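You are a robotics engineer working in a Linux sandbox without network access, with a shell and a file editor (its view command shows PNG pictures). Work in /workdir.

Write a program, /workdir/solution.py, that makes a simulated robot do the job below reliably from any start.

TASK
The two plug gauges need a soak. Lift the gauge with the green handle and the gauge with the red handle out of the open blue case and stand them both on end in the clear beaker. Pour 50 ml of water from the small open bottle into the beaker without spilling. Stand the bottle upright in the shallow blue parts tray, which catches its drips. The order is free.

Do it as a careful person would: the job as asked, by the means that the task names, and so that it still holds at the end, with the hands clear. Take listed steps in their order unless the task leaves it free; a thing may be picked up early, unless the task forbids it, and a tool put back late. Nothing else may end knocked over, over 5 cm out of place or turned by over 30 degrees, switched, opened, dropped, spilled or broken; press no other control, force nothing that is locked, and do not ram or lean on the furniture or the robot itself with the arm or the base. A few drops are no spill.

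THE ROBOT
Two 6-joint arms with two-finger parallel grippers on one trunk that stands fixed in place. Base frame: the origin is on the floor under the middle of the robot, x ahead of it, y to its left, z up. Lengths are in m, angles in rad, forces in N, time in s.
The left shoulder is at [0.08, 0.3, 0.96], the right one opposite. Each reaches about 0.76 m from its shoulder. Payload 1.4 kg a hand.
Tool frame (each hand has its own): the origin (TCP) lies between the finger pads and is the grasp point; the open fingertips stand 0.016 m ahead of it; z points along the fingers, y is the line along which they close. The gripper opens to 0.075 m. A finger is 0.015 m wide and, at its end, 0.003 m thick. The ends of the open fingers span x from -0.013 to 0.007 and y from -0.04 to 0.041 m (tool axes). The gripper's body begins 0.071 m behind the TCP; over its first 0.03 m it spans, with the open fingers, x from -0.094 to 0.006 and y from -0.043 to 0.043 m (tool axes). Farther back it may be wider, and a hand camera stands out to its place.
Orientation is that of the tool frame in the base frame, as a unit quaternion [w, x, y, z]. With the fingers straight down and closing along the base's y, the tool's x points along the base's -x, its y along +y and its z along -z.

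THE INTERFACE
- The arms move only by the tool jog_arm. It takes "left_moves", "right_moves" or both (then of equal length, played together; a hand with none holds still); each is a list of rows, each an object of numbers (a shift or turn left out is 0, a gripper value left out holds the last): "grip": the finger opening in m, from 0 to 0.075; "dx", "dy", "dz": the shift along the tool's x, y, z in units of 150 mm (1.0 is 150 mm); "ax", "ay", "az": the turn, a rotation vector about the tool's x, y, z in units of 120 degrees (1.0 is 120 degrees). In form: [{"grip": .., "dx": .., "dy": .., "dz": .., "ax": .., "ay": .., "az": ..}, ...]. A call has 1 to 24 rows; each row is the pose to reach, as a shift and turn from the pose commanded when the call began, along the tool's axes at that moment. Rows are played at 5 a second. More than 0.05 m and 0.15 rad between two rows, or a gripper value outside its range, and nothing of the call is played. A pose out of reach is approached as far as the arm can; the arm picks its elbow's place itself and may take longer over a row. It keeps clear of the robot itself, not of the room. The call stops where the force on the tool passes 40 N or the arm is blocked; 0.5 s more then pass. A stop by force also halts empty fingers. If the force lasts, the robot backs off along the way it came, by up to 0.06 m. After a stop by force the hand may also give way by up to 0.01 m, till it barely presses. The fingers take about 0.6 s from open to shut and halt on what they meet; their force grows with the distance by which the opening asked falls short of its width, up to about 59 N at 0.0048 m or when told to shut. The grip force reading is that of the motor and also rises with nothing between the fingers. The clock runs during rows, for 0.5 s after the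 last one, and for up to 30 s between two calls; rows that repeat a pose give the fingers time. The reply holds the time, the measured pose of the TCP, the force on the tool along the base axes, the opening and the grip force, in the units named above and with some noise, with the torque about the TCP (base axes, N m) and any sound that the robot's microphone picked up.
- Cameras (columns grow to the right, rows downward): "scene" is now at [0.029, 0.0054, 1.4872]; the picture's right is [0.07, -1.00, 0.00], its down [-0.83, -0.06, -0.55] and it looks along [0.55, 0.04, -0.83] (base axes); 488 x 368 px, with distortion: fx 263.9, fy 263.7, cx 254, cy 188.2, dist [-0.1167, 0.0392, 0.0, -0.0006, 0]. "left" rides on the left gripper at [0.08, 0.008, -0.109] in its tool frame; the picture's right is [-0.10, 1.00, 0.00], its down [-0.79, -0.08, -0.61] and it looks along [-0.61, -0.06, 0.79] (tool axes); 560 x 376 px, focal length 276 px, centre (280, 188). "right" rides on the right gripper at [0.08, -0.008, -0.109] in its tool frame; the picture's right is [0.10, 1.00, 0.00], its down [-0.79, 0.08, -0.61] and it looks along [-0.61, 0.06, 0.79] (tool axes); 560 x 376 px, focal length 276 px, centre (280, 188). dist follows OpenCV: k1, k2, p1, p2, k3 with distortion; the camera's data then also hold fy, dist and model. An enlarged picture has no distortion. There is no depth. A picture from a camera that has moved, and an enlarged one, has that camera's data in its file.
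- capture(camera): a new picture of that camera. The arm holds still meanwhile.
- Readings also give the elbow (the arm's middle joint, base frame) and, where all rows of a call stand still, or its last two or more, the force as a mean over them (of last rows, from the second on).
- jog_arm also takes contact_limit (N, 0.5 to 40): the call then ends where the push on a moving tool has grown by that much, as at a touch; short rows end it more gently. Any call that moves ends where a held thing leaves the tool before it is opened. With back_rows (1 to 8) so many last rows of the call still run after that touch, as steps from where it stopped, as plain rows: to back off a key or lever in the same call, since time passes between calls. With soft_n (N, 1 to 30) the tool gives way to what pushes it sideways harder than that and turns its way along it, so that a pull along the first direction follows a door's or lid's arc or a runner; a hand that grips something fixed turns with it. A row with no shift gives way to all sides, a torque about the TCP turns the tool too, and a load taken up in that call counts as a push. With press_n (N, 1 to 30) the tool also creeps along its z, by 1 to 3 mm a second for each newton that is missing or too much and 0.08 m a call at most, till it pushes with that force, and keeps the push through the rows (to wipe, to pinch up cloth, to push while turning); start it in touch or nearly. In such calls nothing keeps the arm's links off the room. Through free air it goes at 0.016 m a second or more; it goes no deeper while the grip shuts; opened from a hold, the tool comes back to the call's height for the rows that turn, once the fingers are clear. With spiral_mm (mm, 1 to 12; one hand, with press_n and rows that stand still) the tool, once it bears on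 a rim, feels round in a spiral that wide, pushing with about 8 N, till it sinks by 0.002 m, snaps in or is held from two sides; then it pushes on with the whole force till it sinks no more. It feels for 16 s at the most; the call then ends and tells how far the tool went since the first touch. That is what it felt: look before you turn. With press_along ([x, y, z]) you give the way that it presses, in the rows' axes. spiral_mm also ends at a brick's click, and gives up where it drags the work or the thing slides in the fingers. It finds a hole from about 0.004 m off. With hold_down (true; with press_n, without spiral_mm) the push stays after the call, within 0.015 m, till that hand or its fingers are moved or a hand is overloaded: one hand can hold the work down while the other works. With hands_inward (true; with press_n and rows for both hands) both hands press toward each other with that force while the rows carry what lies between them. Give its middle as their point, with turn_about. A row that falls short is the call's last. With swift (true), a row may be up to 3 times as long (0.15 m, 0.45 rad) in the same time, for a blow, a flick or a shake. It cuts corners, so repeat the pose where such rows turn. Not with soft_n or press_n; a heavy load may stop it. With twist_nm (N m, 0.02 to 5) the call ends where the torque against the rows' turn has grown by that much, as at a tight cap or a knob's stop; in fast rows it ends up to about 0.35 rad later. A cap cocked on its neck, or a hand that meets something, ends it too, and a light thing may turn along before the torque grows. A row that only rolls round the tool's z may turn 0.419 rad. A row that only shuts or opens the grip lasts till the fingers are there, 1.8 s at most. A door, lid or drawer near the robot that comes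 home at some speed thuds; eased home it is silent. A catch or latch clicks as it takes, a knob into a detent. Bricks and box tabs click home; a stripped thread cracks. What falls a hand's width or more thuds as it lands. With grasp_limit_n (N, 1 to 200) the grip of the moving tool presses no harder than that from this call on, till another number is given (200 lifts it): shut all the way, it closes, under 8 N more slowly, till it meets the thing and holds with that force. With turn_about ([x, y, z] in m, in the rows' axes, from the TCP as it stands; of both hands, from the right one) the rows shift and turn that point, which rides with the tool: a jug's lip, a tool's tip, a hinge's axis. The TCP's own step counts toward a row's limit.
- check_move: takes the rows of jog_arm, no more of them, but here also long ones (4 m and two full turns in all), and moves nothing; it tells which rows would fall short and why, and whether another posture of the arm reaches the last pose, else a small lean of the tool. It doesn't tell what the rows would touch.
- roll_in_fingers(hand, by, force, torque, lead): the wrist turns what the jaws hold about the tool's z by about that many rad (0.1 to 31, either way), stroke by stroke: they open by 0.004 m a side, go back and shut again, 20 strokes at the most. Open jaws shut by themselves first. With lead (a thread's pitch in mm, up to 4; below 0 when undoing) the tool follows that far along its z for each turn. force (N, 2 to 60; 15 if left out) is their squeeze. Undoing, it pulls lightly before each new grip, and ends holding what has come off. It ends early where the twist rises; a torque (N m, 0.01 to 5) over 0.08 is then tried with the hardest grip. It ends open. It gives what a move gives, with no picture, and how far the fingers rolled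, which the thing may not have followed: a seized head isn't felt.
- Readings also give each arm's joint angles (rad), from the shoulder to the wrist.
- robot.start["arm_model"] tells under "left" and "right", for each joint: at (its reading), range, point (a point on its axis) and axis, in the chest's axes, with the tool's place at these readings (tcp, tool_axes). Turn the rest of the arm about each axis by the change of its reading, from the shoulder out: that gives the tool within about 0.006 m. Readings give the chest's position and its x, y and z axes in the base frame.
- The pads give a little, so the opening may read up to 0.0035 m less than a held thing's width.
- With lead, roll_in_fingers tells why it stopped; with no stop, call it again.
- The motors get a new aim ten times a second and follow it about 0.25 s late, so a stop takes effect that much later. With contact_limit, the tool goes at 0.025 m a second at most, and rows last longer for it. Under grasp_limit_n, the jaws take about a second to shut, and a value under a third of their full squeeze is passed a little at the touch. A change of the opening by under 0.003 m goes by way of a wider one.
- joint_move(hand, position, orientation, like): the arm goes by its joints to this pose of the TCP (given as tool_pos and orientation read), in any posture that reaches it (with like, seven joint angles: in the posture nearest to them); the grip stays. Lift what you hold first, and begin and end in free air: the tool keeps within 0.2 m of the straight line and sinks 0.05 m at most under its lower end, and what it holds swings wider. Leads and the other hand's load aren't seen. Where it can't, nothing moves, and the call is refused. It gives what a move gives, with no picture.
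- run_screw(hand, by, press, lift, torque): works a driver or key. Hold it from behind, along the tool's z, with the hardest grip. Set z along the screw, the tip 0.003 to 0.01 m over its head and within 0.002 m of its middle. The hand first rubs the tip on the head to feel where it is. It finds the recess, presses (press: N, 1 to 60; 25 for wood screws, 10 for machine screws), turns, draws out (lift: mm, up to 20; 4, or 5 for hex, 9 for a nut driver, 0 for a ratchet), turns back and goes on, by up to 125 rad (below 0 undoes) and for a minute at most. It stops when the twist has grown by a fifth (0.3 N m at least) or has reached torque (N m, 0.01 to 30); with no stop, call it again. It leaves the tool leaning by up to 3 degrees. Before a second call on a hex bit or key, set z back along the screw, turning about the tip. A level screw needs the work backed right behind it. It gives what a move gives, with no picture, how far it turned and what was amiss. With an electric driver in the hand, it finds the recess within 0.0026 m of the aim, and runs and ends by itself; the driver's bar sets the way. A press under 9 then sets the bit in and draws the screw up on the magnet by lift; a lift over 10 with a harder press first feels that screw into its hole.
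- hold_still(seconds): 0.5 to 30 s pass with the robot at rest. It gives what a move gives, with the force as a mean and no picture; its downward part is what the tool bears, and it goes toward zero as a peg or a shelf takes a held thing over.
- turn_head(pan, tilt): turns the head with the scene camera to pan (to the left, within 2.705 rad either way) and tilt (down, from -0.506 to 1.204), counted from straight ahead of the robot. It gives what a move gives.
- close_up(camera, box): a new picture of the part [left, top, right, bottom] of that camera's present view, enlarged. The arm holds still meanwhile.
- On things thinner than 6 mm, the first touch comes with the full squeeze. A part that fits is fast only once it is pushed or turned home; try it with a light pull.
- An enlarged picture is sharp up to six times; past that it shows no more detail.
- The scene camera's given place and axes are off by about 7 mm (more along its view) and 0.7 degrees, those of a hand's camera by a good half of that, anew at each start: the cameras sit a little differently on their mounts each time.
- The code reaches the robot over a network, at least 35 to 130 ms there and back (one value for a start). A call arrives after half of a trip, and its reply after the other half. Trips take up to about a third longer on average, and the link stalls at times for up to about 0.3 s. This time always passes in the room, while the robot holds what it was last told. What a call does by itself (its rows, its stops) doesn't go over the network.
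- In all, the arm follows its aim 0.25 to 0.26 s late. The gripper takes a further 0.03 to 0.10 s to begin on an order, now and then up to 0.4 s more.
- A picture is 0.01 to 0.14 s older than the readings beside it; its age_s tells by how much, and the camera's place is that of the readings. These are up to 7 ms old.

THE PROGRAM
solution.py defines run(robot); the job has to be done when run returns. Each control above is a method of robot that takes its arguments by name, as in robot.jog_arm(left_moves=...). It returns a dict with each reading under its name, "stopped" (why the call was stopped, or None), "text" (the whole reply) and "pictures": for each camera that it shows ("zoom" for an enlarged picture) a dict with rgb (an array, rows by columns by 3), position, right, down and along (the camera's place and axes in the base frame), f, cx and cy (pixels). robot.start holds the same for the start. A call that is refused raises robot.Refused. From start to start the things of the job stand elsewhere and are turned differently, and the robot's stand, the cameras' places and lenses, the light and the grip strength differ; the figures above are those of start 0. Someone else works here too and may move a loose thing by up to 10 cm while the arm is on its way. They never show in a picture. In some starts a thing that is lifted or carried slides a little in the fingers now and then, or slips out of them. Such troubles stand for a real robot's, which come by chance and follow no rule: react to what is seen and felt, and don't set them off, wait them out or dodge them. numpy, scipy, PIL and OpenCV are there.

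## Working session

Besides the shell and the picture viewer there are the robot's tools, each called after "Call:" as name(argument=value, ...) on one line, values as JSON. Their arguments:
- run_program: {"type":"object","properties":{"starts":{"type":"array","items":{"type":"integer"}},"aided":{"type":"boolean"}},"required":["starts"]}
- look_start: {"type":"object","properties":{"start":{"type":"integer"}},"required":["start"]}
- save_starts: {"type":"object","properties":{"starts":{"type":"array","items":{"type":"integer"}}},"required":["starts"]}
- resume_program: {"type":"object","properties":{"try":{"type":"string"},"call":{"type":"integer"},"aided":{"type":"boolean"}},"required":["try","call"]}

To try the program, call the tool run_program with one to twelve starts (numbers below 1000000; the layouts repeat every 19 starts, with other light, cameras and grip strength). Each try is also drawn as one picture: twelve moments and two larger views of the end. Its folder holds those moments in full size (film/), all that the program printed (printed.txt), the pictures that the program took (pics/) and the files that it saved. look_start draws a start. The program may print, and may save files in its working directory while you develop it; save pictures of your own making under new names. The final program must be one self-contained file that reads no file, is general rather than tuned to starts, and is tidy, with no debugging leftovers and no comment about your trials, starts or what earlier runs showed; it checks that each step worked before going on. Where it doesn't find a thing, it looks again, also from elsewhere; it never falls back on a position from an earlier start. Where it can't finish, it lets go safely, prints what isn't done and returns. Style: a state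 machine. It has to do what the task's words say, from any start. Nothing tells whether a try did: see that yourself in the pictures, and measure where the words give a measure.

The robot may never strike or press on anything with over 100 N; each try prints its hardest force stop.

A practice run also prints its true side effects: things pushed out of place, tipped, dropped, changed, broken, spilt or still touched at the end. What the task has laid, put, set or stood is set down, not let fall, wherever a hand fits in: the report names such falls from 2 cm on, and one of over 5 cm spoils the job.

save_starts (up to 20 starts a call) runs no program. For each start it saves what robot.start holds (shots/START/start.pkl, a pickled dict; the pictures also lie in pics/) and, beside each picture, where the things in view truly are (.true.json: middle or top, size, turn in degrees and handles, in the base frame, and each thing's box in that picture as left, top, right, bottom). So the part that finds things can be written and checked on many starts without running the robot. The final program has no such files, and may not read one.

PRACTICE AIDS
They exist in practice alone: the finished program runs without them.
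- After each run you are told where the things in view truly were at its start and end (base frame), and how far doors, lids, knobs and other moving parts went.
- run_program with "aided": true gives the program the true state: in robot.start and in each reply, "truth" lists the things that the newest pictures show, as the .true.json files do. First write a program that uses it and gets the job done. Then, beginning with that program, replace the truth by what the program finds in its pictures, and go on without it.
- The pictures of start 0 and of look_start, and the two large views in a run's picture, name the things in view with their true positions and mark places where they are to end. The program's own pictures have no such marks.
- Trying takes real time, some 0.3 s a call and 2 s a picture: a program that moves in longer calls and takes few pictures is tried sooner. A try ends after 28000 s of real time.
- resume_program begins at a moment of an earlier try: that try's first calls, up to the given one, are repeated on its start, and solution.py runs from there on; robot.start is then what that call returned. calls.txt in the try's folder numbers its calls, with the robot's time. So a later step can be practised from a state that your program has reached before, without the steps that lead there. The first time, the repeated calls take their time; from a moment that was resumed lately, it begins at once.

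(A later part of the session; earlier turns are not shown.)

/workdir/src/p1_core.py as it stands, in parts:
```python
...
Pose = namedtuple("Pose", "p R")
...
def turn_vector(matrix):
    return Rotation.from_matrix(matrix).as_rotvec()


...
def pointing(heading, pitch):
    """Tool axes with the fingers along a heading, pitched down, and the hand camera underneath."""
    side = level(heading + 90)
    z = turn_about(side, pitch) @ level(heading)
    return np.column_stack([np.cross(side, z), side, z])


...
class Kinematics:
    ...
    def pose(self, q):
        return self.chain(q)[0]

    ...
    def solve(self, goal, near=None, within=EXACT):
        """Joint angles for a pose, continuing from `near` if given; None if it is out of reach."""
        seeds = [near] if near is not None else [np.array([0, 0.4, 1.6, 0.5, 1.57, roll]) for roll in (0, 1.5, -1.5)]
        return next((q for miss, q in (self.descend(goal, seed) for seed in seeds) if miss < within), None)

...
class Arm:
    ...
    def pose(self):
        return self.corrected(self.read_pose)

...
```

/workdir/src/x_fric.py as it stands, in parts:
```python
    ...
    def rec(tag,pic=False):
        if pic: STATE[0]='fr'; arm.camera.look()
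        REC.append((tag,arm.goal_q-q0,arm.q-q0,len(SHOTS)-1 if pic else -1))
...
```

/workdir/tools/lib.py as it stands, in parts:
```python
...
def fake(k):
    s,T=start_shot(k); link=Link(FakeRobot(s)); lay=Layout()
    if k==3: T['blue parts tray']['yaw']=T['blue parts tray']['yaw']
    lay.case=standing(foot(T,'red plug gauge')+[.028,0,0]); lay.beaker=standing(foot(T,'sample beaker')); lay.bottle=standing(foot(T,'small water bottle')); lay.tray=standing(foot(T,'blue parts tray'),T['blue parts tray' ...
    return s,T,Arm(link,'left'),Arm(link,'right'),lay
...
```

```bash
cd /workdir; sed -n 290,520p src/p5_job.py; cat src/dev.py; cat src/x_aim.py src/x_gauges.py; cat tools/lib.py
```

```text
    def carry_gauge(self):
        """Carry the gauge to over the beaker."""
        arm = self.right
        arm.error = NO_ERROR
        plan = plan_gauge_stand(arm, self.layout, self.held_gauge, self.standing.values(), 0)
        if plan is None:
            return self.grip_anew
        arm.rise(BENCH_Z + 0.08)
        before = shifted(plan.high, 0.01 * UP - 0.02 * plan.high.R[:, 2] * [1, 1, 0])
        arm.travel(before, self.layout.obstacles(), placed(GAUGE, self.held_gauge))
        arm.move(plan.high)
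        arm.settle()
        self.check_gauge()
        self.aim_gauge(0.04)
        return self.stand_gauge

    def stand_gauge(self):
        """Lower the gauge into the beaker, steel end first, and let it go on the floor."""
        arm = self.right
        plan = plan_gauge_stand(arm, self.layout, self.held_gauge, self.standing.values(), 0.004)
        if plan is None:
            return self.grip_anew
        for pose in (plan.high, plan.middle):
            arm.move(pose, step=0.012)
            arm.settle()
            if self.check_gauge():
                raise Setback("the gauge has slid in the fingers")
            self.aim_gauge(0.015)
        arm.move(plan.middle, plan.low, step=0.008)
        arm.settle(0.001)
        if self.check_gauge():
            raise Setback("the gauge has slid in the fingers")
        self.glance()
        arm.move(plan.down, step=0.005)
        if arm.pose.p[2] - plan.down.p[2] > 0.008:
            raise Setback("the gauge did not go down into the beaker")
        self.feet[self.colour] = placed(GAUGE_FOOT, composed(arm.pose, self.held_gauge)) - self.layout.beaker.p
        arm.set_gap(RELEASE_GAP)
        self.held_gauge = None
        self.link.wait(0.5)
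        arm.move(plan.low, plan.middle, step=0.008)
        return self.survey

    def grip_anew(self):
        print("The gauge sits badly in the fingers; it is laid down to be gripped anew.")
        self.setbacks[self.task] += 1
        return self.lay_gauge if self.setbacks[self.task] < MOST_SETBACKS else self.survey

    # Looking.

    def unfinished(self):
        tasks = ["pour"] if self.ml < WANTED_ML - ML_TOLERANCE else []
        if not self.layout.bottle_in_tray():
            tasks.append("stand the bottle")
        return tasks + [f"stand the {colour} gauge" for colour in GAUGE_COLOURS if colour not in self.standing]

    def views(self):
        """Ever more pictures of the bench: from the head, its parts enlarged, with the head turned, from free hands."""
        for pan, tilt in HEAD_POSES:
            if self.head_pose != (pan, tilt):
                self.link.call("turn_head", pan=pan, tilt=tilt)
                self.head_pose, self.reference = (pan, tilt), None
            self.bare_view = self.head.look()
            yield self.head, self.head.wide
            for y in (0.3, 0.0, -0.28) if (pan, tilt) == HEAD_POSES[0] else ():
                yield self.head, self.head.close_up(corners((0.36, 0.4, 0.1), standing((0.5, y))))
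        for arm, held, y in ((self.left, self.held_bottle, 0.2), (self.right, self.held_gauge, -0.2)):
            if held is None:
                place = np.array([0.28, y, 1.03])
                arm.travel(Pose(place, pointing(arm.bearing(place), 85)), self.layout.obstacles())
                yield arm.camera, arm.camera.look()
                self.park(arm)

    def find_things(self, camera, view, found):
        """Add what a view shows to a layout. Returns the names of the things that it still lacks."""
        def closer(guesses, hull, fit, least):
            fits = []
            for guess in guesses[:4]:
                fits.append(fit(camera.close_up(placed(hull, guess)), guess))
                if fits[-1].share > least + 0.2:
                    break
            return best_of(fits, least)

        found.case = found.case or find_case(view)
        found.tray = found.tray or found.case and find_tray(view, found.case)
        found.beaker = found.beaker or closer(spot_beakers(view), BEAKER_HULL, fit_rim, 0.48)
        if self.held_bottle is None:
            found.bottle = found.bottle or closer(spot_bottles(view), BOTTLE_HULL, fit_standing_bottle, 0.33)
        return [name for name, pose in vars(found).items() if pose is None and not (name == "bottle" and self.held_bottle)]

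    def glance(self):
        """Make sure that none of the things in sight has been moved. An alarm that proved false is not raised again."""
        view, bodies = self.head.look(), []
        for arm in (self.left, self.right):
            bodies += [*arm.limbs(arm.q), placed(gripper_points(arm.gap), arm.pose)]
        if self.held_bottle is not None:
            bodies.append(placed(BOTTLE, composed(self.left.pose, self.held_bottle)))
        if self.held_gauge is not None:
            bodies.append(placed(GAUGE, composed(self.right.pose, self.held_gauge)))
        hidden = ndimage.binary_dilation(view.mask(*bodies), iterations=4)
        for name, (points, play) in self.layout.marks().items():
            place = points.mean(axis=0)
            false_before = flat_distance(self.alarms.get((self.task, name), UP), place) < 0.003
            if not false_before and likeness(self.bare_view, view, view.mask(points), hidden, play) < 0.55:
                self.alarms[self.task, name] = place
                raise Setback(f"the {name} has been moved")

    def inspect_beaker(self):
        """See which gauges stand in the beaker, and read the water level as long as the pouring is not over."""
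        beaker = self.layout.beaker
        view, self.bare_close_up = (self.head.close_up(placed(hull, beaker)) for hull in (BEAKER_HULL, OVER_BEAKER))
        poses = {colour: find_standing_gauge(view, colour, beaker, foot) for colour, foot in self.feet.items()}
        self.standing = {colour: pose for colour, pose in poses.items() if pose is not None}
        if self.standing or self.held_bottle is None and "pour" not in self.unfinished():
            return
        if self.reference is None or flat_distance(self.reference.rim.p, beaker.p) > 0.004:
            rim = refit_rim(view, beaker).pose
            self.reference = Reference(rim, self.ring_place(view) - rim.p, self.ml)
        else:
            ring = self.ring_place(view) - refit_rim(view, self.reference.rim).pose.p
            ml = self.reference.ml + self.ml_between(view, self.reference.ring, ring)
            self.ml = ml if ml > ML_TOLERANCE else 0.0

    def ring_place(self, view):
        """Where the beaker's foot ring seems to lie; water shifts it."""
        beaker = self.layout.beaker
        fit = fit_foot_ring(view, shifted(beaker, self.ml * refraction(view, beaker)))
        if fit.share < 0.2 or flat_distance(fit.pose.p, beaker.p) > 0.01:
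            raise Setback("the beaker's foot does not show where it was")
        return fit.pose.p

    def ml_between(self, view, ring_before, ring):
        step = refraction(view, self.layout.beaker)
        return float((ring - ring_before) @ step / (step @ step))

    def correct(self, arm, fit, most):
        """Correct an arm's readings by where its camera sees the beaker. Returns whether that fit could be trusted."""
        before = arm.error
        if fit.share > 0.42:
            arm.learn_error(fit.pose, self.layout.beaker)
        if np.linalg.norm(arm.error.p - before.p) > most:
            arm.error = before
        return arm.error is not before

    def check_bottle(self):
        """See how the bottle sits in the fingers. Returns whether it has slid."""
        arm, before = self.left, self.held_bottle
        if arm.gap < LEAST_BOTTLE_GAP:
            raise Setback("the bottle slipped out of the fingers")
        fit = fit_held_bottle(arm.camera.look(), composed(arm.pose, before))
        slide = (seen_from(arm.pose, fit.pose).p - before.p) @ before.R[:, 2]
        if fit.share < 0.35 or abs(slide) < 0.003:
            return False
        self.held_bottle = shifted(before, slide * before.R[:, 2])
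        return True

    def check_gauge(self):
        """See how the gauge sits in the fingers. Returns whether it has slid."""
        arm, before = self.right, self.held_gauge
        if arm.gap < LEAST_GAUGE_GAP:
            raise Setback("the gauge slipped out of the fingers")
        fit = fit_held_gauge(arm.camera.look(), self.colour, composed(arm.pose, before))
        if fit.share < 0.35:
            return False
        self.held_gauge = seen_from(arm.pose, fit.pose)
        return np.linalg.norm(placed(GAUGE_FOOT, self.held_gauge) - placed(GAUGE_FOOT, before)) > 0.004

    # Moves that several states share.

    def park(self, *arms):
        """Take hands out of the head camera's way, with what they hold."""
        for arm in arms:
            side = 1 if arm is self.left else -1
            goal, load = Pose(np.array([0.2, 0.48 * side, 1.03]), pointing(52 * side, 65)), ()
            if arm is self.left and self.held_bottle is not None:
                self.lift_bottle()
                arm.move(bottle_at(self.held_bottle, np.array([0.44, 0.36, CARRY_Z]), 0))
                continue
            if arm is self.right and self.held_gauge is not None:
                goal, load = Pose(np.array([0.44, -0.38, 1.03]), pointing(-12, 50)), placed(GAUGE, self.held_gauge)
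            if np.linalg.norm(arm.goal.p - goal.p) > 0.03:
                arm.rise(BENCH_Z + (0.18 if arm is self.left or len(load) else 0.13))
                arm.error = NO_ERROR
                arm.travel(goal, self.layout.obstacles(), load)

    def lift_bottle(self):
        """Bring the held bottle upright and up to where it clears everything."""
        arm = self.left
        bottle = composed(arm.goal, self.held_bottle)
        if bottle.p[2] < CARRY_Z - 0.01 or angle_between(bottle.R[:, 2], UP) > 5:
            arm.move(bottle_at(self.held_bottle, standing(bottle.p, z=CARRY_Z).p, heading_of(arm.goal.R[:, 2])))
            arm.settle(0.005)

    def set_bottle_down(self, place):
        arm = self.left
        heading = plan_bottle_stand(arm, self.layout, self.held_bottle, place, self.head.wide.pose.p)
        if heading is None:
            raise Setback("no way to set the bottle down is clear")
        self.lift_bottle()
        for height in (CARRY_Z - place[2], 0.035):
            arm.move(bottle_at(self.held_bottle, place + height * UP, heading), step=0.02)
            arm.settle(0.004)
            self.check_bottle()
            self.glance()
        arm.move(bottle_at(self.held_bottle, place + 0.012 * UP, heading), step=0.01)
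        if not arm.lower_till_touch(0.05):
            raise Setback("the bottle met nothing")
        self.glance()
        arm.set_gap(WIDE_OPEN)
        self.held_bottle, self.layout.bottle = None, standing(place)
        arm.move(shifted(arm.goal, 0.02 * UP - 0.055 * level(heading)), step=0.012)

    def let_go(self, arm):
        """Park a hand; a thing that it still holds is first lowered onto whatever is below."""
        if arm is self.left and self.held_bottle is not None or arm is self.right and self.held_gauge is not None:
            self.park(arm)
            arm.lower_till_touch(0.25, step=0.005)
            arm.set_gap(WIDE_OPEN)
            if arm is self.left:
                self.held_bottle = None
            else:
                self.held_gauge = None
            arm.move(shifted(arm.goal, 0.03 * UP - 0.06 * arm.goal.R[:, 2]), step=0.012)
        self.park(arm)


def run(robot):
    Job(robot).run()


# ---- development only
import pickle, time, traceback, functools
np.set_printoptions(precision=4,suppress=True,linewidth=200)
SHOTS=[]; TR={}; LOG=open('log.txt','w'); JOB=[None]
mm=lambda v:np.round(np.array(v,float)*1000,1)
def note(*a): print(f'[{len(SHOTS)} {JOB[0].link.readings["t"]:.0f}s]',*a,file=LOG,flush=True)
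_call=Link.call
def call(self,name,**k):
    r=_call(self,name,**k)
    for t in r.get('truth',[]): TR[t['name']]=t
    if name in('capture','close_up'):
        pic=dict(list(r['pictures'].values())[0]); pic['rgb']=cv2.imencode('.png',pic['rgb'][...,::-1])[1].tobytes()
        j=JOB[0]; arm={'left':j.left,'right':j.right}.get(k['camera'])
        SHOTS.append(dict(tag=STATE[0],cam=k['camera'],zoom=name=='close_up',pic=pic,truth={t['name']:t for t in r.get('truth',[])},read={a:b for a,b in self.readings.items() if a not in('pictures','truth','text','arm_model')},
            misfit=arm and arm.camera.misfit.copy(),error=arm and tuple(arm.error),hb=j.held_bottle and tuple(j.held_bottle),hg=j.held_gauge and tuple(j.held_gauge),ml=j.ml,colour=j.colour,lay={a:b and tuple(b) for a,b in vars(j.layout).items()}))
    elif 'sound' in r['text'].lower() and name!='x':
        note('SOUND',[l for l in r['text'].split('\n') if 'sound' in l.lower()])
    return r
Link.call=call
STATE=['']
def wrap(owner,name,after):
    f=getattr(owner,name) if owner else globals()[name]
    @functools.wraps(f)
    def g(*a,**k):
        r=f(*a,**k)
        try:
            t=after(r,*a,**k)
            if t is not None: note(name,t)
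        except Exception as e: note(name,'note failed',repr(e))
        return r
    setattr(owner,name,g) if owner else globals().__setitem__(name,g)
def state(name):
    f=getattr(Job,name)
    def g(self):
        STATE[0]=name; note('==',name,self.task)
        try: return f(self)
        except Setback as e: note('SETBACK',e); raise
    setattr(Job,name,g)
for n in 'get_ready survey recover finish grip_bottle tip_bottle pour right_bottle stand_bottle carry_gauge seek_gauge grip_gauge lay_gauge stand_gauge'.split(): state(n)
def hp(R): return f"{heading_of(R[:,2]):.0f}/{-math.degrees(math.asin(R[2,2])):.0f}"
def tc(n): return np.array(TR[n]['centre']) if n in TR else np.full(3,np.nan)
def scene_off(): return np.r_[(JOB[0].layout.beaker.p-axis())[:2],0]
def axis(): return tc('sample beaker')-0.002*level(TR['sample beaker']['yaw']+180) if 'sample beaker' in TR else np.full(3,np.nan)
def tr(n): t=TR.get(n); return t and f"true tilt {t['tilt']} z {t['foot_top_z']} at {mm(tc(n)-axis())[:2]}"
wrap(None,'fit_fingertips',lambda r,v,gap,tool:f'{r and mm(relative(r.p,tool))}')
wrap(None,'fit_rim',lambda r,*a:f'{r.pose.p[:2]} {r.share:.2f}' if r.share<0.6 else None)
wrap(None,'fit_standing_bottle',lambda r,*a:f'{r.pose.p[:2]} {r.share:.2f}' if r.share<0.55 else None)
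wrap(None,'fit_near_bottle',lambda r,v,g,w:f'{r and mm(placed(.07*UP,r)-placed(.07*UP,g))} {r and r.R[:,2]}')
wrap(None,'fit_held_bottle',lambda r,v,g:f'{mm((placed(.07*UP,r.pose)-placed(.07*UP,g))@JOB[0].left.pose.R)} {angle_between(r.pose.R[:,2],g.R[:,2]):.1f}deg {r.share:.2f} est-true {mm(placed(.07*UP,r.pose)-tc("small water bottle")-scene_off())} tilt {angle_between(r.pose.R[:,2],UP):.1f} {tr("small water bottle")}')
wrap(None,'fit_near_foot',lambda r,v,g:f'{r.share:.2f} el {90-angle_between(v.pose.p-g.p,g.R[:,2]):.0f}')
wrap(None,'fit_near_rim',lambda r,v,g,w:f'{r.share:.2f} el {90-angle_between(v.pose.p-g.p-RIM[2]*UP,UP):.0f} rim off {mm(placed(RIM[2]*UP,r.pose)-placed(RIM[2]*UP,g))} tilt {r.pose.R[:2,2]}')
def held_err(a):
    j=JOB[0]
    if a is j.right and j.held_gauge: return mm(placed([.013,0,0],composed(a.pose,j.held_gauge))-tc(j.colour+" plug gauge")-scene_off())
wrap(Arm,'learn_error',lambda r,a,*x:f'{a.side} {mm(a.error.p)} {np.degrees(turn_vector(a.error.R)).round(1)} scene off {mm(scene_off())} held est-true {held_err(a)}')
wrap(None,'fit_foot_ring',lambda r,v,g:f'{mm(r.pose.p-JOB[0].layout.beaker.p)[:2]} {r.share:.2f} ml before {JOB[0].ml:.1f}'+(f' tilt {angle_between(composed(JOB[0].left.pose,JOB[0].held_bottle).R[:,2],UP):.1f}' if JOB[0].held_bottle else ''))
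wrap(None,'plan_pour',lambda r,*a:r and f'{r.toward} {r.skew} {mm(r.lifts)}')
wrap(None,'plan_bottle_grip',lambda r,*a:r and hp(r[2].R))
wrap(None,'plan_gauge_stand',lambda r,a,lay,h,*x:f'{hp(r.down.R)} score {mm(r.score)} room {mm(room_in_beaker(placed(gripper_points(.019),r.down)[gripper_points(.019)[:,2]>-.06]-lay.beaker.p))} off {mm((r.down.p-lay.beaker.p)@turn_about(UP,heading_of(r.down.R[:,2])))} foot {mm(placed(GAUGE_FOOT,composed(r.down,h))-lay.beaker.p)} lean {angle_between(r.down.R@h.R[:,0],-UP):.0f}' if r and STATE[0]=='stand_gauge' else None)
wrap(None,'plan_slant',lambda r,*a:r)
wrap(None,'likeness',lambda r,*a:f'{r:.2f}' if r<0.75 else None)
wrap(None,'fit_lying_gauge',lambda r,v,c,g:f'{r.pose.p[:2]} {r.share:.2f} est-true {mm(r.pose.p-tc(c+" plug gauge"))}')
wrap(None,'fit_near_gauge',lambda r,v,c,g,w:f'{r and mm(r.p-g.p)} {r and round(heading_of(r.R[:,0]),1)}')
wrap(None,'fit_held_gauge',lambda r,v,c,g:f'{mm((r.pose.p-g.p)@g.R)} {angle_between(r.pose.R[:,0],g.R[:,0]):.1f}deg {r.share:.2f} end {mm(relative(placed([-.027,0,0],r.pose),JOB[0].right.pose))} slant {math.degrees(math.asin(r.pose.R[:,0]@JOB[0].right.pose.R[:,2])):.0f} est-true {mm(placed([.013,0,0],r.pose)-tc(c+" plug gauge")-scene_off())} lean {angle_between(r.pose.R[:,0],-UP):.0f} {tr(c+" plug gauge")}')
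wrap(None,'find_standing_gauge',lambda r,v,c,b,f:r and f'{c} foot {mm(placed(GAUGE_FOOT,r)-b.p)} top {mm(placed([-.027,0,0],r)-b.p)} lean {angle_between(r.R[:,0],-UP):.0f} est-true {mm(placed([.013,0,0],r)-tc(c+" plug gauge")-scene_off())} {tr(c+" plug gauge")}')
wrap(Arm,'lower_till_touch',lambda r,a,*x:f'{r} at {a.pose.p} pressing {mm(a.pose.p-a.goal.p)}')
wrap(Arm,'set_gap',lambda r,a,*x,**k:f'{a.side} {a.gap} short {mm(a.pose.p-a.goal.p)} beaker {axis()[:2]}')
wrap(Job,'inspect_beaker',lambda r,j:f'ml {j.ml:.1f} '+' '.join(f'{n} {p and p.p[:2].round(3)}' for n,p in vars(j.layout).items()))
def run(robot):
    j=JOB[0]=Job(robot)
    for t in robot.start.get('truth',[]): TR[t['name']]=t
    try:
        DEV(j); j.run()
    except Exception: traceback.print_exc(file=LOG); print('CRASH'); 
    finally: pickle.dump(SHOTS,open('shots.pkl','wb')); LOG.flush()
def DEV(j): pass

def DEV(j):
    j.setbacks['pour']=j.setbacks['stand the bottle']=99
def aim_gauge(self,within):
    arm=self.right; b=self.layout.beaker
    self.glance(); st=STATE[0]; STATE[0]='aim'
    self.head.close_up(placed(OVER_BEAKER,b))
    d=held_err(arm)/1000; note('aim',hp(arm.pose.R),mm(d),'tracking',mm(arm.pose.p-arm.goal.p))
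    if arm.pose.p[2]<1.05: STATE[0]='rimzoom'; arm.camera.close_up(placed(circle(.045,.095),b))
    STATE[0]=st
    arm.error=Pose(arm.error.p-d,arm.error.R)
Job.aim_gauge=aim_gauge
def DEV(j):
    j.setbacks['pour']=j.setbacks['stand the bottle']=99
import sys,glob,pickle,json,os,time
def _load(*parts):
    src=''.join(open(f'/workdir/src/{p}.py').read() for p in parts)
    exec(compile(src,'parts','exec'),globals())
_load(*[os.path.basename(f)[:-3] for f in sorted(glob.glob('/workdir/src/p[0-9]_*.py'))])
np.set_printoptions(precision=4,suppress=True,linewidth=200)
def start_shot(k):
    s=pickle.load(open(f'/workdir/shots/{k}/start.pkl','rb'))
    t=json.load(open(glob.glob(f'/workdir/shots/{k}/pics/*scene*.true.json')[0]))
    return s,{x['name']:x for x in t['things']}
def shots(run):
    S=pickle.load(open(glob.glob(f'/workdir/runs/{run}/shots.pkl')[0],'rb')); T={}
    for s in S:
        T.update(s['truth']); s['all']=dict(T)
        if isinstance(s['pic']['rgb'],bytes): s['pic']['rgb']=cv2.imdecode(np.frombuffer(s['pic']['rgb'],np.uint8),1)[...,::-1]
    return S
def foot(T,n): return np.array([*T[n]['centre'][:2],0.88])
def tool_of(s):
    r=s['read']; c=s['cam']; w,x,y,z=r[c+'_orientation']
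    return Pose(np.array(r[c+'_tool_pos']),Rotation.from_quat([x,y,z,w]).as_matrix())
def draw(view,pts,col=(0,255,255),img=None,sc=1):
    if img is None: img=cv2.resize(np.clip(view.rgb[...,::-1],0,255).astype(np.uint8),None,fx=sc,fy=sc,interpolation=cv2.INTER_CUBIC).copy()
    for u,v in view.project(np.reshape(pts,(-1,3))):
        if abs(u)<5000 and abs(v)<5000: cv2.circle(img,(int(((u+.5)*sc-.5)*16),int(((v+.5)*sc-.5)*16)),12,col,-1,cv2.LINE_AA,4)
    return img
def mont(out,ims,cols,sc=1):
    ims=[cv2.resize(a,None,fx=sc,fy=sc,interpolation=cv2.INTER_AREA) for a in ims]
    H=max(a.shape[0] for a in ims);W=max(a.shape[1] for a in ims)
    M=np.zeros((-(-len(ims)//cols)*H,cols*W,3),np.uint8)
    for i,a in enumerate(ims): M[i//cols*H:i//cols*H+a.shape[0],i%cols*W:i%cols*W+a.shape[1]]=a if a.ndim==3 else a[...,None]
    cv2.imwrite(out,M)
def edges_of(view,image,outline,pose,reach,least):
    points,normals=np.hsplit(outline(view,pose),[3]); W=placed(points,pose); px=view.project(W)
    st=np.arange(-reach-3,reach+3.1,.25); s=px[:,None]+normals[:,None]*st[:,None]
    val=ndimage.map_coordinates(image,[s[...,1],s[...,0]],order=1,mode='nearest')
    f=-14*ndimage.gaussian_filter1d(val,4,axis=1,order=1,mode='nearest'); f[:,abs(st)>reach]=0
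    b=np.argmax(f*(1-.4*abs(st)/reach),1); ok=(f.max(1)>least)&view.shows(W,2)
    return W[ok],normals[ok],(px+normals*st[b][:,None])[ok]
def beaker_axis(T):
    b=T['sample beaker']; return foot(T,'sample beaker')-0.002*level(b['yaw']+180)
def pnp(view,T,init=None,use='KBTCG'):
    import copy
    r,g,b=cv2.split(np.log(cv2.GaussianBlur(view.rgb,(0,0),.6)+8)); tint=np.clip(np.minimum((g-r)/.12-.35,(b-g)/.05+2.5),0,1)
    C=foot(T,'red plug gauge')+[.028,0,0] if 'blue gauge case' not in T else foot(T,'blue gauge case')
    M=[]
    if 'K' in use: M+=[(-view.shade(),band_outline(FOOT_RING),standing(beaker_axis(T)),.1)]
    if 'B' in use: M+=[(view.paint('label'),label_outline,standing(foot(T,'small water bottle')),.3)]
    if 'T' in use and 'blue parts tray' in T: M+=[(tint,silhouette(TRAY),standing(foot(T,'blue parts tray'),T['blue parts tray']['yaw']),.3)]
    if 'C' in use: M+=[(view.paint('case'),silhouette(corners(CASE_SIZE,CASE_BOX)),standing(C),.3)]
    if 'G' in use: M+=[(view.paint(c),silhouette(HANDLE),Pose(np.array(T[c+' plug gauge']['centre'])+[0,.012,0],turn_about(UP,-90)),.3) for c in('red','green')]
    M=[m for m in M if relative(m[2].p,view.pose)[2]>0.08]
    v=copy.copy(view); p0=view.pose; x=np.zeros(6) if init is None else np.r_[0,0,0,init]
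    def setp(x): v.pose=Pose(p0.p+x[:3],turn(x[3:])@p0.R)
    for reach in (14,8,5,3,2):
        setp(x); E=[edges_of(v,im,o,p,reach,l) for im,o,p,l in M]; W,N,P=(np.concatenate(e) for e in zip(*E))
        def res(x): setp(x); return np.r_[((v.project(W)-P)*N).sum(1)/max(reach/4,.7),x[:3]/.02]
        x=least_squares(res,x,loss='cauchy',x_scale=.01).x
    r=res(x); return v,x,(abs(r)<2).sum(),np.concatenate([placed(o(v,p)[:,:3],p) for im,o,p,l in M])
class FakeRobot:
    Refused=RuntimeError
    def __init__(s,start): s.start=start
def fake(k):
    s,T=start_shot(k); link=Link(FakeRobot(s)); lay=Layout()
    if k==3: T['blue parts tray']['yaw']=T['blue parts tray']['yaw']
    lay.case=standing(foot(T,'red plug gauge')+[.028,0,0]); lay.beaker=standing(foot(T,'sample beaker')); lay.bottle=standing(foot(T,'small water bottle')); lay.tray=standing(foot(T,'blue parts tray'),T['blue parts tray']['yaw'])
    return s,T,Arm(link,'left'),Arm(link,'right'),lay
def hp(R): return f"{heading_of(R[:,2]):.0f}/{-math.degrees(math.asin(R[2,2])):.0f}"
def hv(s):
    v=View(s['pic']); tool=tool_of(s); err=Pose(*s['error']); true=Pose(tool.p+err.p,err.R@tool.R)
    v.pose=composed(true,shifted(seen_from(tool,v.pose),s['misfit'])); return v,true
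def lay_of(s):
    lay=Layout()
    for k,p in s['lay'].items(): setattr(lay,k,p and Pose(*p))
    return lay
```

```bash
cd /workdir; cat src/x_fric.py; ls runs/018*; cat /tmp/t51.py; cat /tmp/t24.py; cat /tmp/t50.py
```

```text
REC=[]
def get_ready(self):
    arm=self.right; kin=arm.kinematics
    way = [Pose(np.array([x, -.3, z]), pointing(0, 75)) for x, z in ((0.27, 1.0), (0.33, 1.06))]
    arm.move(*way, grip=0.014)
    arm.travel(Pose(np.array([.54,.03,1.13]),pointing(45,32)),Obstacles())
    arm.FRICTION=np.zeros(6); q0=arm.goal_q.copy()
    def rec(tag,pic=False):
        if pic: STATE[0]='fr'; arm.camera.look()
        REC.append((tag,arm.goal_q-q0,arm.q-q0,len(SHOTS)-1 if pic else -1))
    arm.play([q0-.02]); 
    for d in [*np.arange(-.017,.0205,.003),*np.arange(.016,-.0205,-.003),*np.arange(-.017,.0205,.003)]:
        arm.play([q0+d]); rec('all')
    arm.link.wait(3); rec('wait')
    arm.play([q0,q0-.015,q0-.03]); arm.play([q0-.015,q0])
    for j in range(6):
        e=np.eye(6)[j]
        for d in (.03,.05,.03,.02,0,-.03,-.05,-.03,-.02,0):
            arm.play([q0+d*e]); rec(j,True)
    pickle.dump(REC,open('rec.pkl','wb'))
Job.get_ready=get_ready
Job.recover=lambda self:None
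runs/018_start1:
calls.txt
film
film.png
log.txt
pics
printed.txt
rec.pkl
shots.pkl
solution.py

runs/018_start18:
calls.txt
film
film.png
log.txt
pics
printed.txt
rec.pkl
shots.pkl
solution.py

runs/018_start4:
calls.txt
film
film.png
log.txt
pics
printed.txt
rec.pkl
shots.pkl
solution.py
exec(open('/workdir/tools/lib.py').read())
ims=[]
for r,k in enumerate((1,4,18)):
    R=pickle.load(open(f'runs/018_start{k}/rec.pkl','rb')); A=[x for x in R if x[0] in('all','wait')]
    for j in range(6):
        im=np.full((300,300,3),255,np.uint8); P=lambda a,b:(int(150+a*2800),int(150-b*2800))
        for g in np.arange(-.05,.051,.01): cv2.line(im,P(g,-1),P(g,1),(230,230,230)); cv2.line(im,P(-1,g),P(1,g),(230,230,230))
        cv2.line(im,P(-.06,-.06),P(.06,.06),(0,0,0))
        for D,col in ((A,(255,0,0)),([x for x in R if x[0]==j],(0,0,255))):
            pts=[P(x[1][j],x[2][j]) for x in D]; cv2.polylines(im,[np.array(pts)],False,col); [cv2.circle(im,p,2,col,-1) for p in pts]
        cv2.putText(im,f'{k} j{JOINTS[j]}',(5,20),0,.6,(0,0,0),1); ims.append(im)
mont('view/a.png',ims,6)
# play: image rotation against the reading
for k in (1,4,18):
    R=pickle.load(open(f'runs/018_start{k}/rec.pkl','rb')); S=shots(f'018_start{k}'); s0,T,L,A,lay=fake(k)
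    for j in range(6):
        B=[x for x in R if x[0]==j]; v0=View(S[B[0][3]]['pic']); g0=cv2.cvtColor(S[B[0][3]]['pic']['rgb'].copy(),cv2.COLOR_RGB2GRAY)
        q=np.array(S[B[0][3]]['read']['right_joint angles'])[JOINTS]; _,axes,pts=A.kinematics.chain(q)
        m=np.zeros_like(g0); m[:150]=255; m[150:300,:130]=255; m[150:300,420:]=255
        p0=cv2.goodFeaturesToTrack(g0,300,.01,5,mask=m); out=[]
        for x in B[1:]:
            v=View(S[x[3]]['pic']); g=cv2.cvtColor(S[x[3]]['pic']['rgb'].copy(),cv2.COLOR_RGB2GRAY)
            r0=v0.rays(p0[:,0]); ok=r0[:,2]<-.05; W=v0.at_height(p0[ok,0],.88); init=v.project(W).astype(np.float32)[:,None]
            p1,st,_=cv2.calcOpticalFlowPyrLK(g0,g,p0[ok],init.copy(),winSize=(15,15),maxLevel=2,flags=cv2.OPTFLOW_USE_INITIAL_FLOW)
            base=v.pose
            def res(d):
                Rr=turn(axes[j]*d[0]); v.pose=Pose(pts[j]+Rr@(base.p-pts[j]),Rr@base.R); return (v.project(W)-p1[:,0])[st[:,0]>0].ravel()
            f=least_squares(res,[0.],loss='cauchy',f_scale=.4,x_scale=.01); out.append(f'{x[2][j]*1000:5.0f}:{f.x[0]*1000:5.1f}({np.median(abs(f.fun)):.1f})')
        print(k,JOINTS[j],' '.join(out))
exec(open('/workdir/tools/lib.py').read())
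for k,far in [(2,0),(9,0),(17,0),(18,0),(4,0),(10,0),(10,.015),(13,0),(13,.015),(13,.03),(13,.045)]:
    s,T,L,A,lay=fake(k); lay.bottle=standing(lay.tray.p); t0=time.time(); o=f'{k:2d} {far}'; st=[]
    lay.beaker=shifted(lay.beaker,far*level(A.bearing(lay.beaker.p)))
    for n in range(2):
        sl=plan_slant(A,lay,st); G=standing((.44,-.28),100,.887); held=seen_from(gauge_grip(Layout(),G,end_styles(sl)[0]),G)
        r=plan_gauge_stand(A,lay,held,st,.004)
        if r is None: o+=' None'; break
        g=composed(r.down,held); ft=placed(GAUGE_FOOT,g); rest=resting_lean((ft-lay.beaker.p)[None],g.R[:,0])[0]
        fg=gripper_points(.019); P=placed(np.r_[fg[fg[:,2]>-.06],placed(GAUGE,held)],r.down)
        o+=f" | sl{sl} {hp(r.down.R)} fl{hp(r.high.R)[-3:]} room {room_in_beaker(P-lay.beaker.p)*1000:.1f} {[round(room_from_gauge(x,P)*1000,1) for x in st]} lean {angle_between(g.R[:,0],-UP):.0f} rest {rest:.0f} foot {np.round((ft-lay.beaker.p)@turn_about(UP,heading_of(r.down.R[:,2]))*1000)} elbow {A.kinematics.solve(r.down)[2]:.2f}"
        if angle_between(g.R[:,0],-UP)<7: rest=0.01
        ax=unit(g.R[:,0]*[1,1,0])*math.sin(math.radians(rest))-UP*math.cos(math.radians(rest)); ft[2]=.883+.005*math.sin(math.radians(rest))
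        st.append(Pose(ft-ax*GAUGE_FOOT[0],turn_between([1,0,0],ax)))
    print(o.replace('np.float64',''),f'{time.time()-t0:.1f}s')
exec(open('/workdir/tools/lib.py').read())
for r in sorted(glob.glob('runs/*/shots.pkl')):
    run=r.split('/')[1]
    try: S=shots(run)
    except Exception as e: continue
    for i,s in enumerate(S):
        if s['cam']=='right' and s.get('hg') and s['tag'] in('stand_gauge','sight_beaker','grip_gauge') and not s['zoom']:
            c=s['colour']; t=s['truth'].get(c+' plug gauge')
            if t is None: continue
            v,tool=hv(s); f=fit_held_gauge(v,c,composed(tool,Pose(*s['hg']))); h=seen_from(tool,f.pose); rd=tool_of(s)
            g=composed(rd,h); d=placed([.013,0,0],g)-t['centre']
            if s['tag']=='grip_gauge' and abs(h.R[2,0])<.25: continue
            print(run,i,s['tag'][:5],hp(rd.R),'r %.3f'%flat_distance(rd.p,[.08,-.3]),np.round(d*1000,1),'%.2f'%f.share, np.round(np.array(s['misfit'])*1000,1))
```

```bash
cd /workdir; cat > /tmp/t52.py <<'E'
exec(open('/workdir/tools/lib.py').read())
for k in (1,4):
    R=pickle.load(open(f'runs/018_start{k}/rec.pkl','rb')); s0,T,L,A,lay=fake(k); kin=A.kinematics
    q0=kin.solve(Pose(np.array([.54,.03,1.13]),pointing(45,32))); print('q0',q0)
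    for tag,g,q,_ in R:
        a,b=kin.pose(q0+g),kin.pose(q0+q)
        print(tag,np.round(g*1000).astype(int),np.round((q-g)*1000).astype(int),np.round((b.p-a.p)*1000,1),np.round(turn_vector(b.R@a.R.T)*1000))
    break
E
python3 /tmp/t52.py; head -20 runs/018_start1/calls.txt | cut -c1-200
```

```text
q0 [ 0.5562  0.7119  0.5306  0.8985  1.3769 -0.1231]
all [-17 -17 -17 -17 -17 -17] [-1  0 15 -8  0  2] [ 1.3  0.  -4.6] [-2.  7. -2.]
all [-14 -14 -14 -14 -14 -14] [ -3 -12  22 -11  -3   1] [ 0.  -1.6  0. ] [ 2.  1. -1.]
all [-11 -11 -11 -11 -11 -11] [-4  1 -9  5 -6 -2] [ 0.5 -1.5  2. ] [ 3. -2.  2.]
all [-8 -8 -8 -8 -8 -8] [ -5  13 -27  23  -9  -5] [ 0.3 -1.9 -0.9] [-4.  7.  5.]
all [-5 -5 -5 -5 -5 -5] [-6 -5 15 -8 -5 -5] [ 1.8 -2.5 -1.7] [-2.  0.  0.]
all [-2 -2 -2 -2 -2 -2] [-4 -7 12 -6 -8 -6] [ 0.3 -1.5  0.3] [ 1. -2.  6.]
all [1 1 1 1 1 1] [-4 -8 11 -2 -6 -5] [-0.2 -2.1  0.5] [-1. -0.  3.]
all [4 4 4 4 4 4] [ -7  10 -20  14  -9  -7] [ 1.7 -2.5 -0.3] [-2.  2.  4.]
all [7 7 7 7 7 7] [ -1 -14  41 -20   0  -4] [ 0.2 -0.9 -4.8] [-6.  4.  1.]
all [10 10 10 10 10 10] [ -2 -15  31 -18  -3  -4] [ 0.1 -1.1 -0.6] [ 0. -3.  2.]
all [13 13 13 13 13 13] [ -4 -11   9  -3  -6  -7] [-0.3 -2.3  3.2] [ 1. -6.  4.]
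all [16 16 16 16 16 16] [ -3   0 -16  11  -4  -3] [-0.2 -1.8  4.2] [ 3. -5.  2.]
all [19 19 19 19 19 19] [ -4   6 -12   8  -7  -2] [ 0.9 -1.1 -0.1] [1. 3. 2.]
all [16 16 16 16 16 16] [-3  3 -1  4 -4 -1] [ 0.6 -1.1 -2. ] [-2.  6.  0.]
all [13 13 13 13 13 13] [  0  -8  20 -14  -1   4] [ 0.2  0.3 -1. ] [ 4.  1. -2.]
all [10 10 10 10 10 10] [  1   8 -17   7  -1   1] [0.3 0.9 0.8] [ 2. -1.  1.]
all [7 7 7 7 7 7] [  2  19 -42  27   4   4] [-0.2  0.5  0.7] [-2.  5. -4.]
all [4 4 4 4 4 4] [ 5  5 -4  7  0  6] [-1.9  2.4 -2.6] [-1. 10.  1.]
all [1 1 1 1 1 1] [ 5 11 -7  9  3  7] [-0.9  2.4 -5.2] [-4. 14. -2.]
all [-2 -2 -2 -2 -2 -2] [6 2 9 1 6 8] [-1.5  2.2 -5. ] [-4. 13. -4.]
all [-5 -5 -5 -5 -5 -5] [  6  12 -25  18   3   8] [-1.9  2.5 -0.4] [ 1.  8. -1.]
all [-8 -8 -8 -8 -8 -8] [  7  10 -15  11   6   9] [-1.5  3.  -2. ] [-0.  9. -3.]
all [-11 -11 -11 -11 -11 -11] [ 5  9 -9  1  2  5] [-0.   3.1 -1.9] [2. 3. 0.]
all [-14 -14 -14 -14 -14 -14] [  6  21 -35  18   5   6] [-0.1  3.2 -1.6] [-1.  6. -2.]
all [-17 -17 -17 -17 -17 -17] [  4  24 -39  18   3   2] [ 1.   2.7 -1.7] [-2.  3.  0.]
all [-20 -20 -20 -20 -20 -20] [  5  32 -45  28   4   7] [ 0.6  3.2 -5.8] [-5. 16. -2.]
all [-17 -17 -17 -17 -17 -17] [  2  22 -32  21   1   4] [ 0.6  1.5 -3.9] [-4. 12. -1.]
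all [-14 -14 -14 -14 -14 -14] [ -1  19 -37  18  -2   1] [1.3 0.4 0.4] [ 1.  1. -0.]
all [-11 -11 -11 -11 -11 -11] [ -2  11 -23   8  -5  -2] [1.3 0.1 1.3] [ 3. -3.  3.]
all [-8 -8 -8 -8 -8 -8] [ -3  -1   9 -12  -6  -5] [ 2.  -0.1 -0.8] [ 2. -5.  4.]
all [-5 -5 -5 -5 -5 -5] [ -5  10 -36  18  -4  -1] [ 1.1 -2.2  5.1] [ 5. -6. -1.]
all [-2 -2 -2 -2 -2 -2] [ -4  21 -32  19  -7  -6] [ 2.1 -0.6 -2.8] [-5.  5.  5.]
all [1 1 1 1 1 1] [ -5  17 -26  14 -10  -9] [ 2.1 -0.8 -1.9] [-3.  2.  8.]
all [4 4 4 4 4 4] [ -3   8 -13   2  -4  -5] [ 2.1 -0.4  0.1] [ 0. -4.  3.]
all [7 7 7 7 7 7] [-4  4 -6  1 -2 -4] [ 2.  -1.5 -0.2] [-1. -3. -1.]
all [10 10 10 10 10 10] [-6  4 -9  0 -6 -7] [ 2.6 -1.9  1.2] [ 1. -7.  2.]
all [13 13 13 13 13 13] [ -2  10 -24  11  -1  -3] [ 1.4 -0.7  1.6] [ 0. -4.  0.]
all [16 16 16 16 16 16] [-3  0 -2 -5 -5 -6] [ 1.6 -0.5  1.6] [ 3. -8.  4.]
all [19 19 19 19 19 19] [-3  0  2 -1 -1 -2] [ 1.2 -1.4 -0.7] [-1.  0. -1.]
wait [19 19 19 19 19 19] [-3  0  3 -2 -1 -4] [ 1.4 -1.4 -0.9] [-2. -1. -0.]
0 [30  0  0  0  0  0] [ -5  21 -27  17  -7  -4] [ 2.5 -0.9 -4.4] [-5.  9.  3.]
0 [50  0  0  0  0  0] [ -4  26 -46  29  -5  -4] [ 1.9 -0.9 -2. ] [-5.  6.  2.]
0 [30  0  0  0  0  0] [  4  45 -84  51  -5  -4] [-0.5  3.1 -1.9] [-7.  9. 10.]
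0 [20  0  0  0  0  0] [  2  32 -42  29  -5  -4] [ 0.5  2.3 -6.9] [-10.  15.   8.]
0 [0 0 0 0 0 0] [ 3 18 -7  6 -3  1] [ 0.7  2.9 -8.6] [-7. 16.  5.]
0 [-30   0   0   0   0   0] [  3  37 -62  46  -2  -1] [-0.7  1.8 -5. ] [-10.  18.   5.]
0 [-50   0   0   0   0   0] [ 0  4 17 -4 -3 -1] [ 0.6  0.6 -8.3] [-7. 15.  3.]
0 [-30   0   0   0   0   0] [ -4  16 -21  22   0   1] [ 1.1 -2.2 -4.8] [-8. 15. -5.]
0 [-20   0   0   0   0   0] [-4  9 -9  6 -2 -1] [ 1.9 -1.4 -2.7] [-3.  5. -2.]
0 [0 0 0 0 0 0] [ 1 -2 14 -1  4  1] [-0.3 -0.4 -4.3] [-7.  9. -3.]
1 [ 0 30  0  0  0  0] [  1 -28  40 -24   4   3] [-1.5 -1.   4.2] [  6. -10.  -4.]
1 [ 0 50  0  0  0  0] [ 3  4 -6  1  4  1] [ 0.1  1.3 -0.3] [-1. -1. -1.]
1 [ 0 30  0  0  0  0] [  3  17 -13  11   4   1] [ 0.6  1.5 -6.7] [-9. 12. -1.]
1 [ 0 20  0  0  0  0] [ 3  8 12 -3  4  1] [ 0.6  1.5 -8.9] [-10.  14.  -1.]
1 [0 0 0 0 0 0] [  1  16 -20  17   2   3] [ 0.3  0.5 -4.4] [-6. 12. -3.]
1 [  0 -30   0   0   0   0] [ -1  27 -14  13   2   3] [  3.2   0.9 -12.1] [-13.  23.  -5.]
1 [  0 -50   0   0   0   0] [  1  31 -65  32   4   3] [1.5 0.8 2. ] [ 1. -1. -4.]
1 [  0 -30   0   0   0   0] [ -1  11 -21  11   2   1] [ 1.2 -0.4 -0.1] [-1.  1. -4.]
1 [  0 -20   0   0   0   0] [  1   3 -14   3   4   3] [0.5 0.2 3.1] [ 4. -6. -4.]
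1 [0 0 0 0 0 0] [ 1 -2  0 -1  4  1] [ 0.1 -0.2  1.1] [ 0. -3. -3.]
2 [ 0  0 30  0  0  0] [  3  -2 -15  -1   2   1] [-0.3  1.3  7. ] [  9. -15.   0.]
2 [ 0  0 50  0  0  0] [ 3 -5  0 -6  2  1] [-0.4  1.3  3.7] [ 5. -9.  0.]
2 [ 0  0 30  0  0  0] [ 1 -2 13 -8  2  3] [ 0.4  0.5 -2.7] [-1.  4. -3.]
2 [ 0  0 20  0  0  0] [ 3 -2  9 -6  2  3] [-0.4  1.4 -1.5] [ 0.  2. -1.]
2 [0 0 0 0 0 0] [-1  9 -9 10  2  3] [ 0.7 -0.7 -3.5] [-4. 10. -5.]
2 [  0   0 -30   0   0   0] [  3  23 -26  22   4   3] [ 0.4  1.5 -7. ] [-10.  17.  -2.]
2 [  0   0 -50   0   0   0] [  3  -9  29 -17   2   3] [-0.2  1.5 -3.3] [-1.  4. -1.]
2 [  0   0 -30   0   0   0] [  1 -14  44 -24   2   3] [ 0.3  0.4 -5.2] [-2.  6. -3.]
2 [  0   0 -20   0   0   0] [  3 -16  37 -24   2   3] [-0.6  1.3 -1.3] [ 2. -1. -1.]
2 [0 0 0 0 0 0] [  3  16 -39  18   4   3] [0.2 1.4 2.8] [ 3. -4. -2.]
3 [ 0  0  0 30  0  0] [  3   4   3 -15   4   3] [ 2.1  2.6 -1. ] [ 4. -6. -2.]
3 [ 0  0  0 50  0  0] [  3  28 -62  28   4   1] [1.1 1.8 3.1] [ 2. -6. -1.]
3 [ 0  0  0 30  0  0] [  3  23 -32  21   2   3] [ 0.4  1.9 -4.3] [-6. 11. -1.]
3 [ 0  0  0 20  0  0] [ 3  5  3 -2  4  3] [ 0.4  1.5 -3.8] [-3.  6. -2.]
3 [0 0 0 0 0 0] [ 1 -3 10 -6  4  3] [ 0.3  0.1 -1.3] [-1.  2. -4.]
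3 [  0   0   0 -30   0   0] [ 3  4 -9  5  4  3] [-0.4  1.   0.2] [ 0.  1. -2.]
3 [  0   0   0 -50   0   0] [  3   7 -14  11   4   4] [-0.7  0.9 -0.6] [-1.  5. -3.]
3 [  0   0   0 -30   0   0] [ 4  0  5 -9  5  3] [ 0.4  2.  -0.5] [ 2. -3. -2.]
3 [  0   0   0 -20   0   0] [  3  -7  19 -25   4   4] [1.4 2.2 0.8] [  8. -10.  -3.]
3 [0 0 0 0 0 0] [  3  -7  28 -20   4   3] [ 0.5  1.6 -3.7] [-1.  2. -2.]
4 [ 0  0  0  0 30  0] [ 4  2  5 -4 -2  3] [-0.7  2.7 -2.5] [1. 5. 4.]
4 [ 0  0  0  0 50  0] [  4  16 -27  18  -3   3] [-1.1  2.6 -1.8] [-0.  8.  5.]
4 [ 0  0  0  0 30  0] [ 3  7 -4  4  8  4] [ 0.4  0.8 -3.3] [-5.  6. -6.]
4 [ 0  0  0  0 20  0] [ 3  4  3 -4 10  4] [ 1.1  0.9 -3. ] [-4.  2. -8.]
4 [0 0 0 0 0 0] [ 4  4  0 -3 16  4] [ 1.4  0.5 -2.1] [ -5.  -1. -12.]
4 [  0   0   0   0 -30   0] [  4  12 -27  15   6   3] [-0.3  1.3  0.9] [-1.  0. -3.]
4 [  0   0   0   0 -50   0] [ 3  9 -7  1  8  3] [ 1.3  1.3 -2.8] [-4.  2. -6.]
4 [  0   0   0   0 -30   0] [  1  30 -68  37  -3   3] [0.1 1.3 2.8] [4. 2. 2.]
4 [  0   0   0   0 -20   0] [  1  14 -18  10  -6   3] [ 0.1  1.9 -2.7] [1. 9. 4.]
4 [0 0 0 0 0 0] [ 3 11 -9  4 -9  3] [-0.6  3.4 -3.4] [3. 9. 9.]
5 [ 0  0  0  0  0 30] [ 1  9 -7  4 -5 -6] [ 0.4  1.4 -3.1] [-4.  3.  8.]
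5 [ 0  0  0  0  0 50] [  3  19 -41  22  -5  -6] [-0.6  2.2  1.3] [-1. -2. 10.]
5 [ 0  0  0  0  0 30] [  3  -9  15 -18  -3   7] [-0.5  2.5  2.3] [12. -5.  1.]
5 [ 0  0  0  0  0 20] [  1  26 -60  27  -3  10] [0.5 1.9 3.8] [11.  1. -2.]
5 [0 0 0 0 0 0] [  3  16 -23  13  -2   8] [-0.3  2.5 -2.5] [ 2. 10.  0.]
5 [  0   0   0   0   0 -30] [ 1  7 -7  4 -2  8] [-0.   1.3 -2. ] [ 4.  9. -2.]
5 [  0   0   0   0   0 -50] [  3  -3  24 -15   0  11] [-0.2  2.3 -5.2] [ 3. 12. -3.]
5 [  0   0   0   0   0 -30] [ 1  4  7 -3 -2 -6] [ 0.6  1.  -4.5] [-7.  4.  6.]
5 [  0   0   0   0   0 -20] [ 3  0 14 -8 -2 -9] [-0.   1.8 -4.1] [-8.  0.  9.]
5 [0 0 0 0 0 0] [  3  -3  15 -13  -2  -4] [ 0.1  2.1 -2. ] [-1. -3.  6.]
1 2.4 s jog_arm
2 6.3 s jog_arm
3 7.1 s jog_arm
4 7.9 s jog_arm
5 8.7 s jog_arm
6 9.5 s jog_arm
7 10.5 s jog_arm
8 11.4 s jog_arm
9 12.2 s jog_arm
10 13.1 s jog_arm
11 14.0 s jog_arm
12 14.8 s jog_arm
13 15.6 s jog_arm
14 16.4 s jog_arm
15 17.2 s jog_arm
16 17.9 s jog_arm
17 18.7 s jog_arm
18 19.6 s jog_arm
19 20.4 s jog_arm
20 21.1 s jog_arm
```

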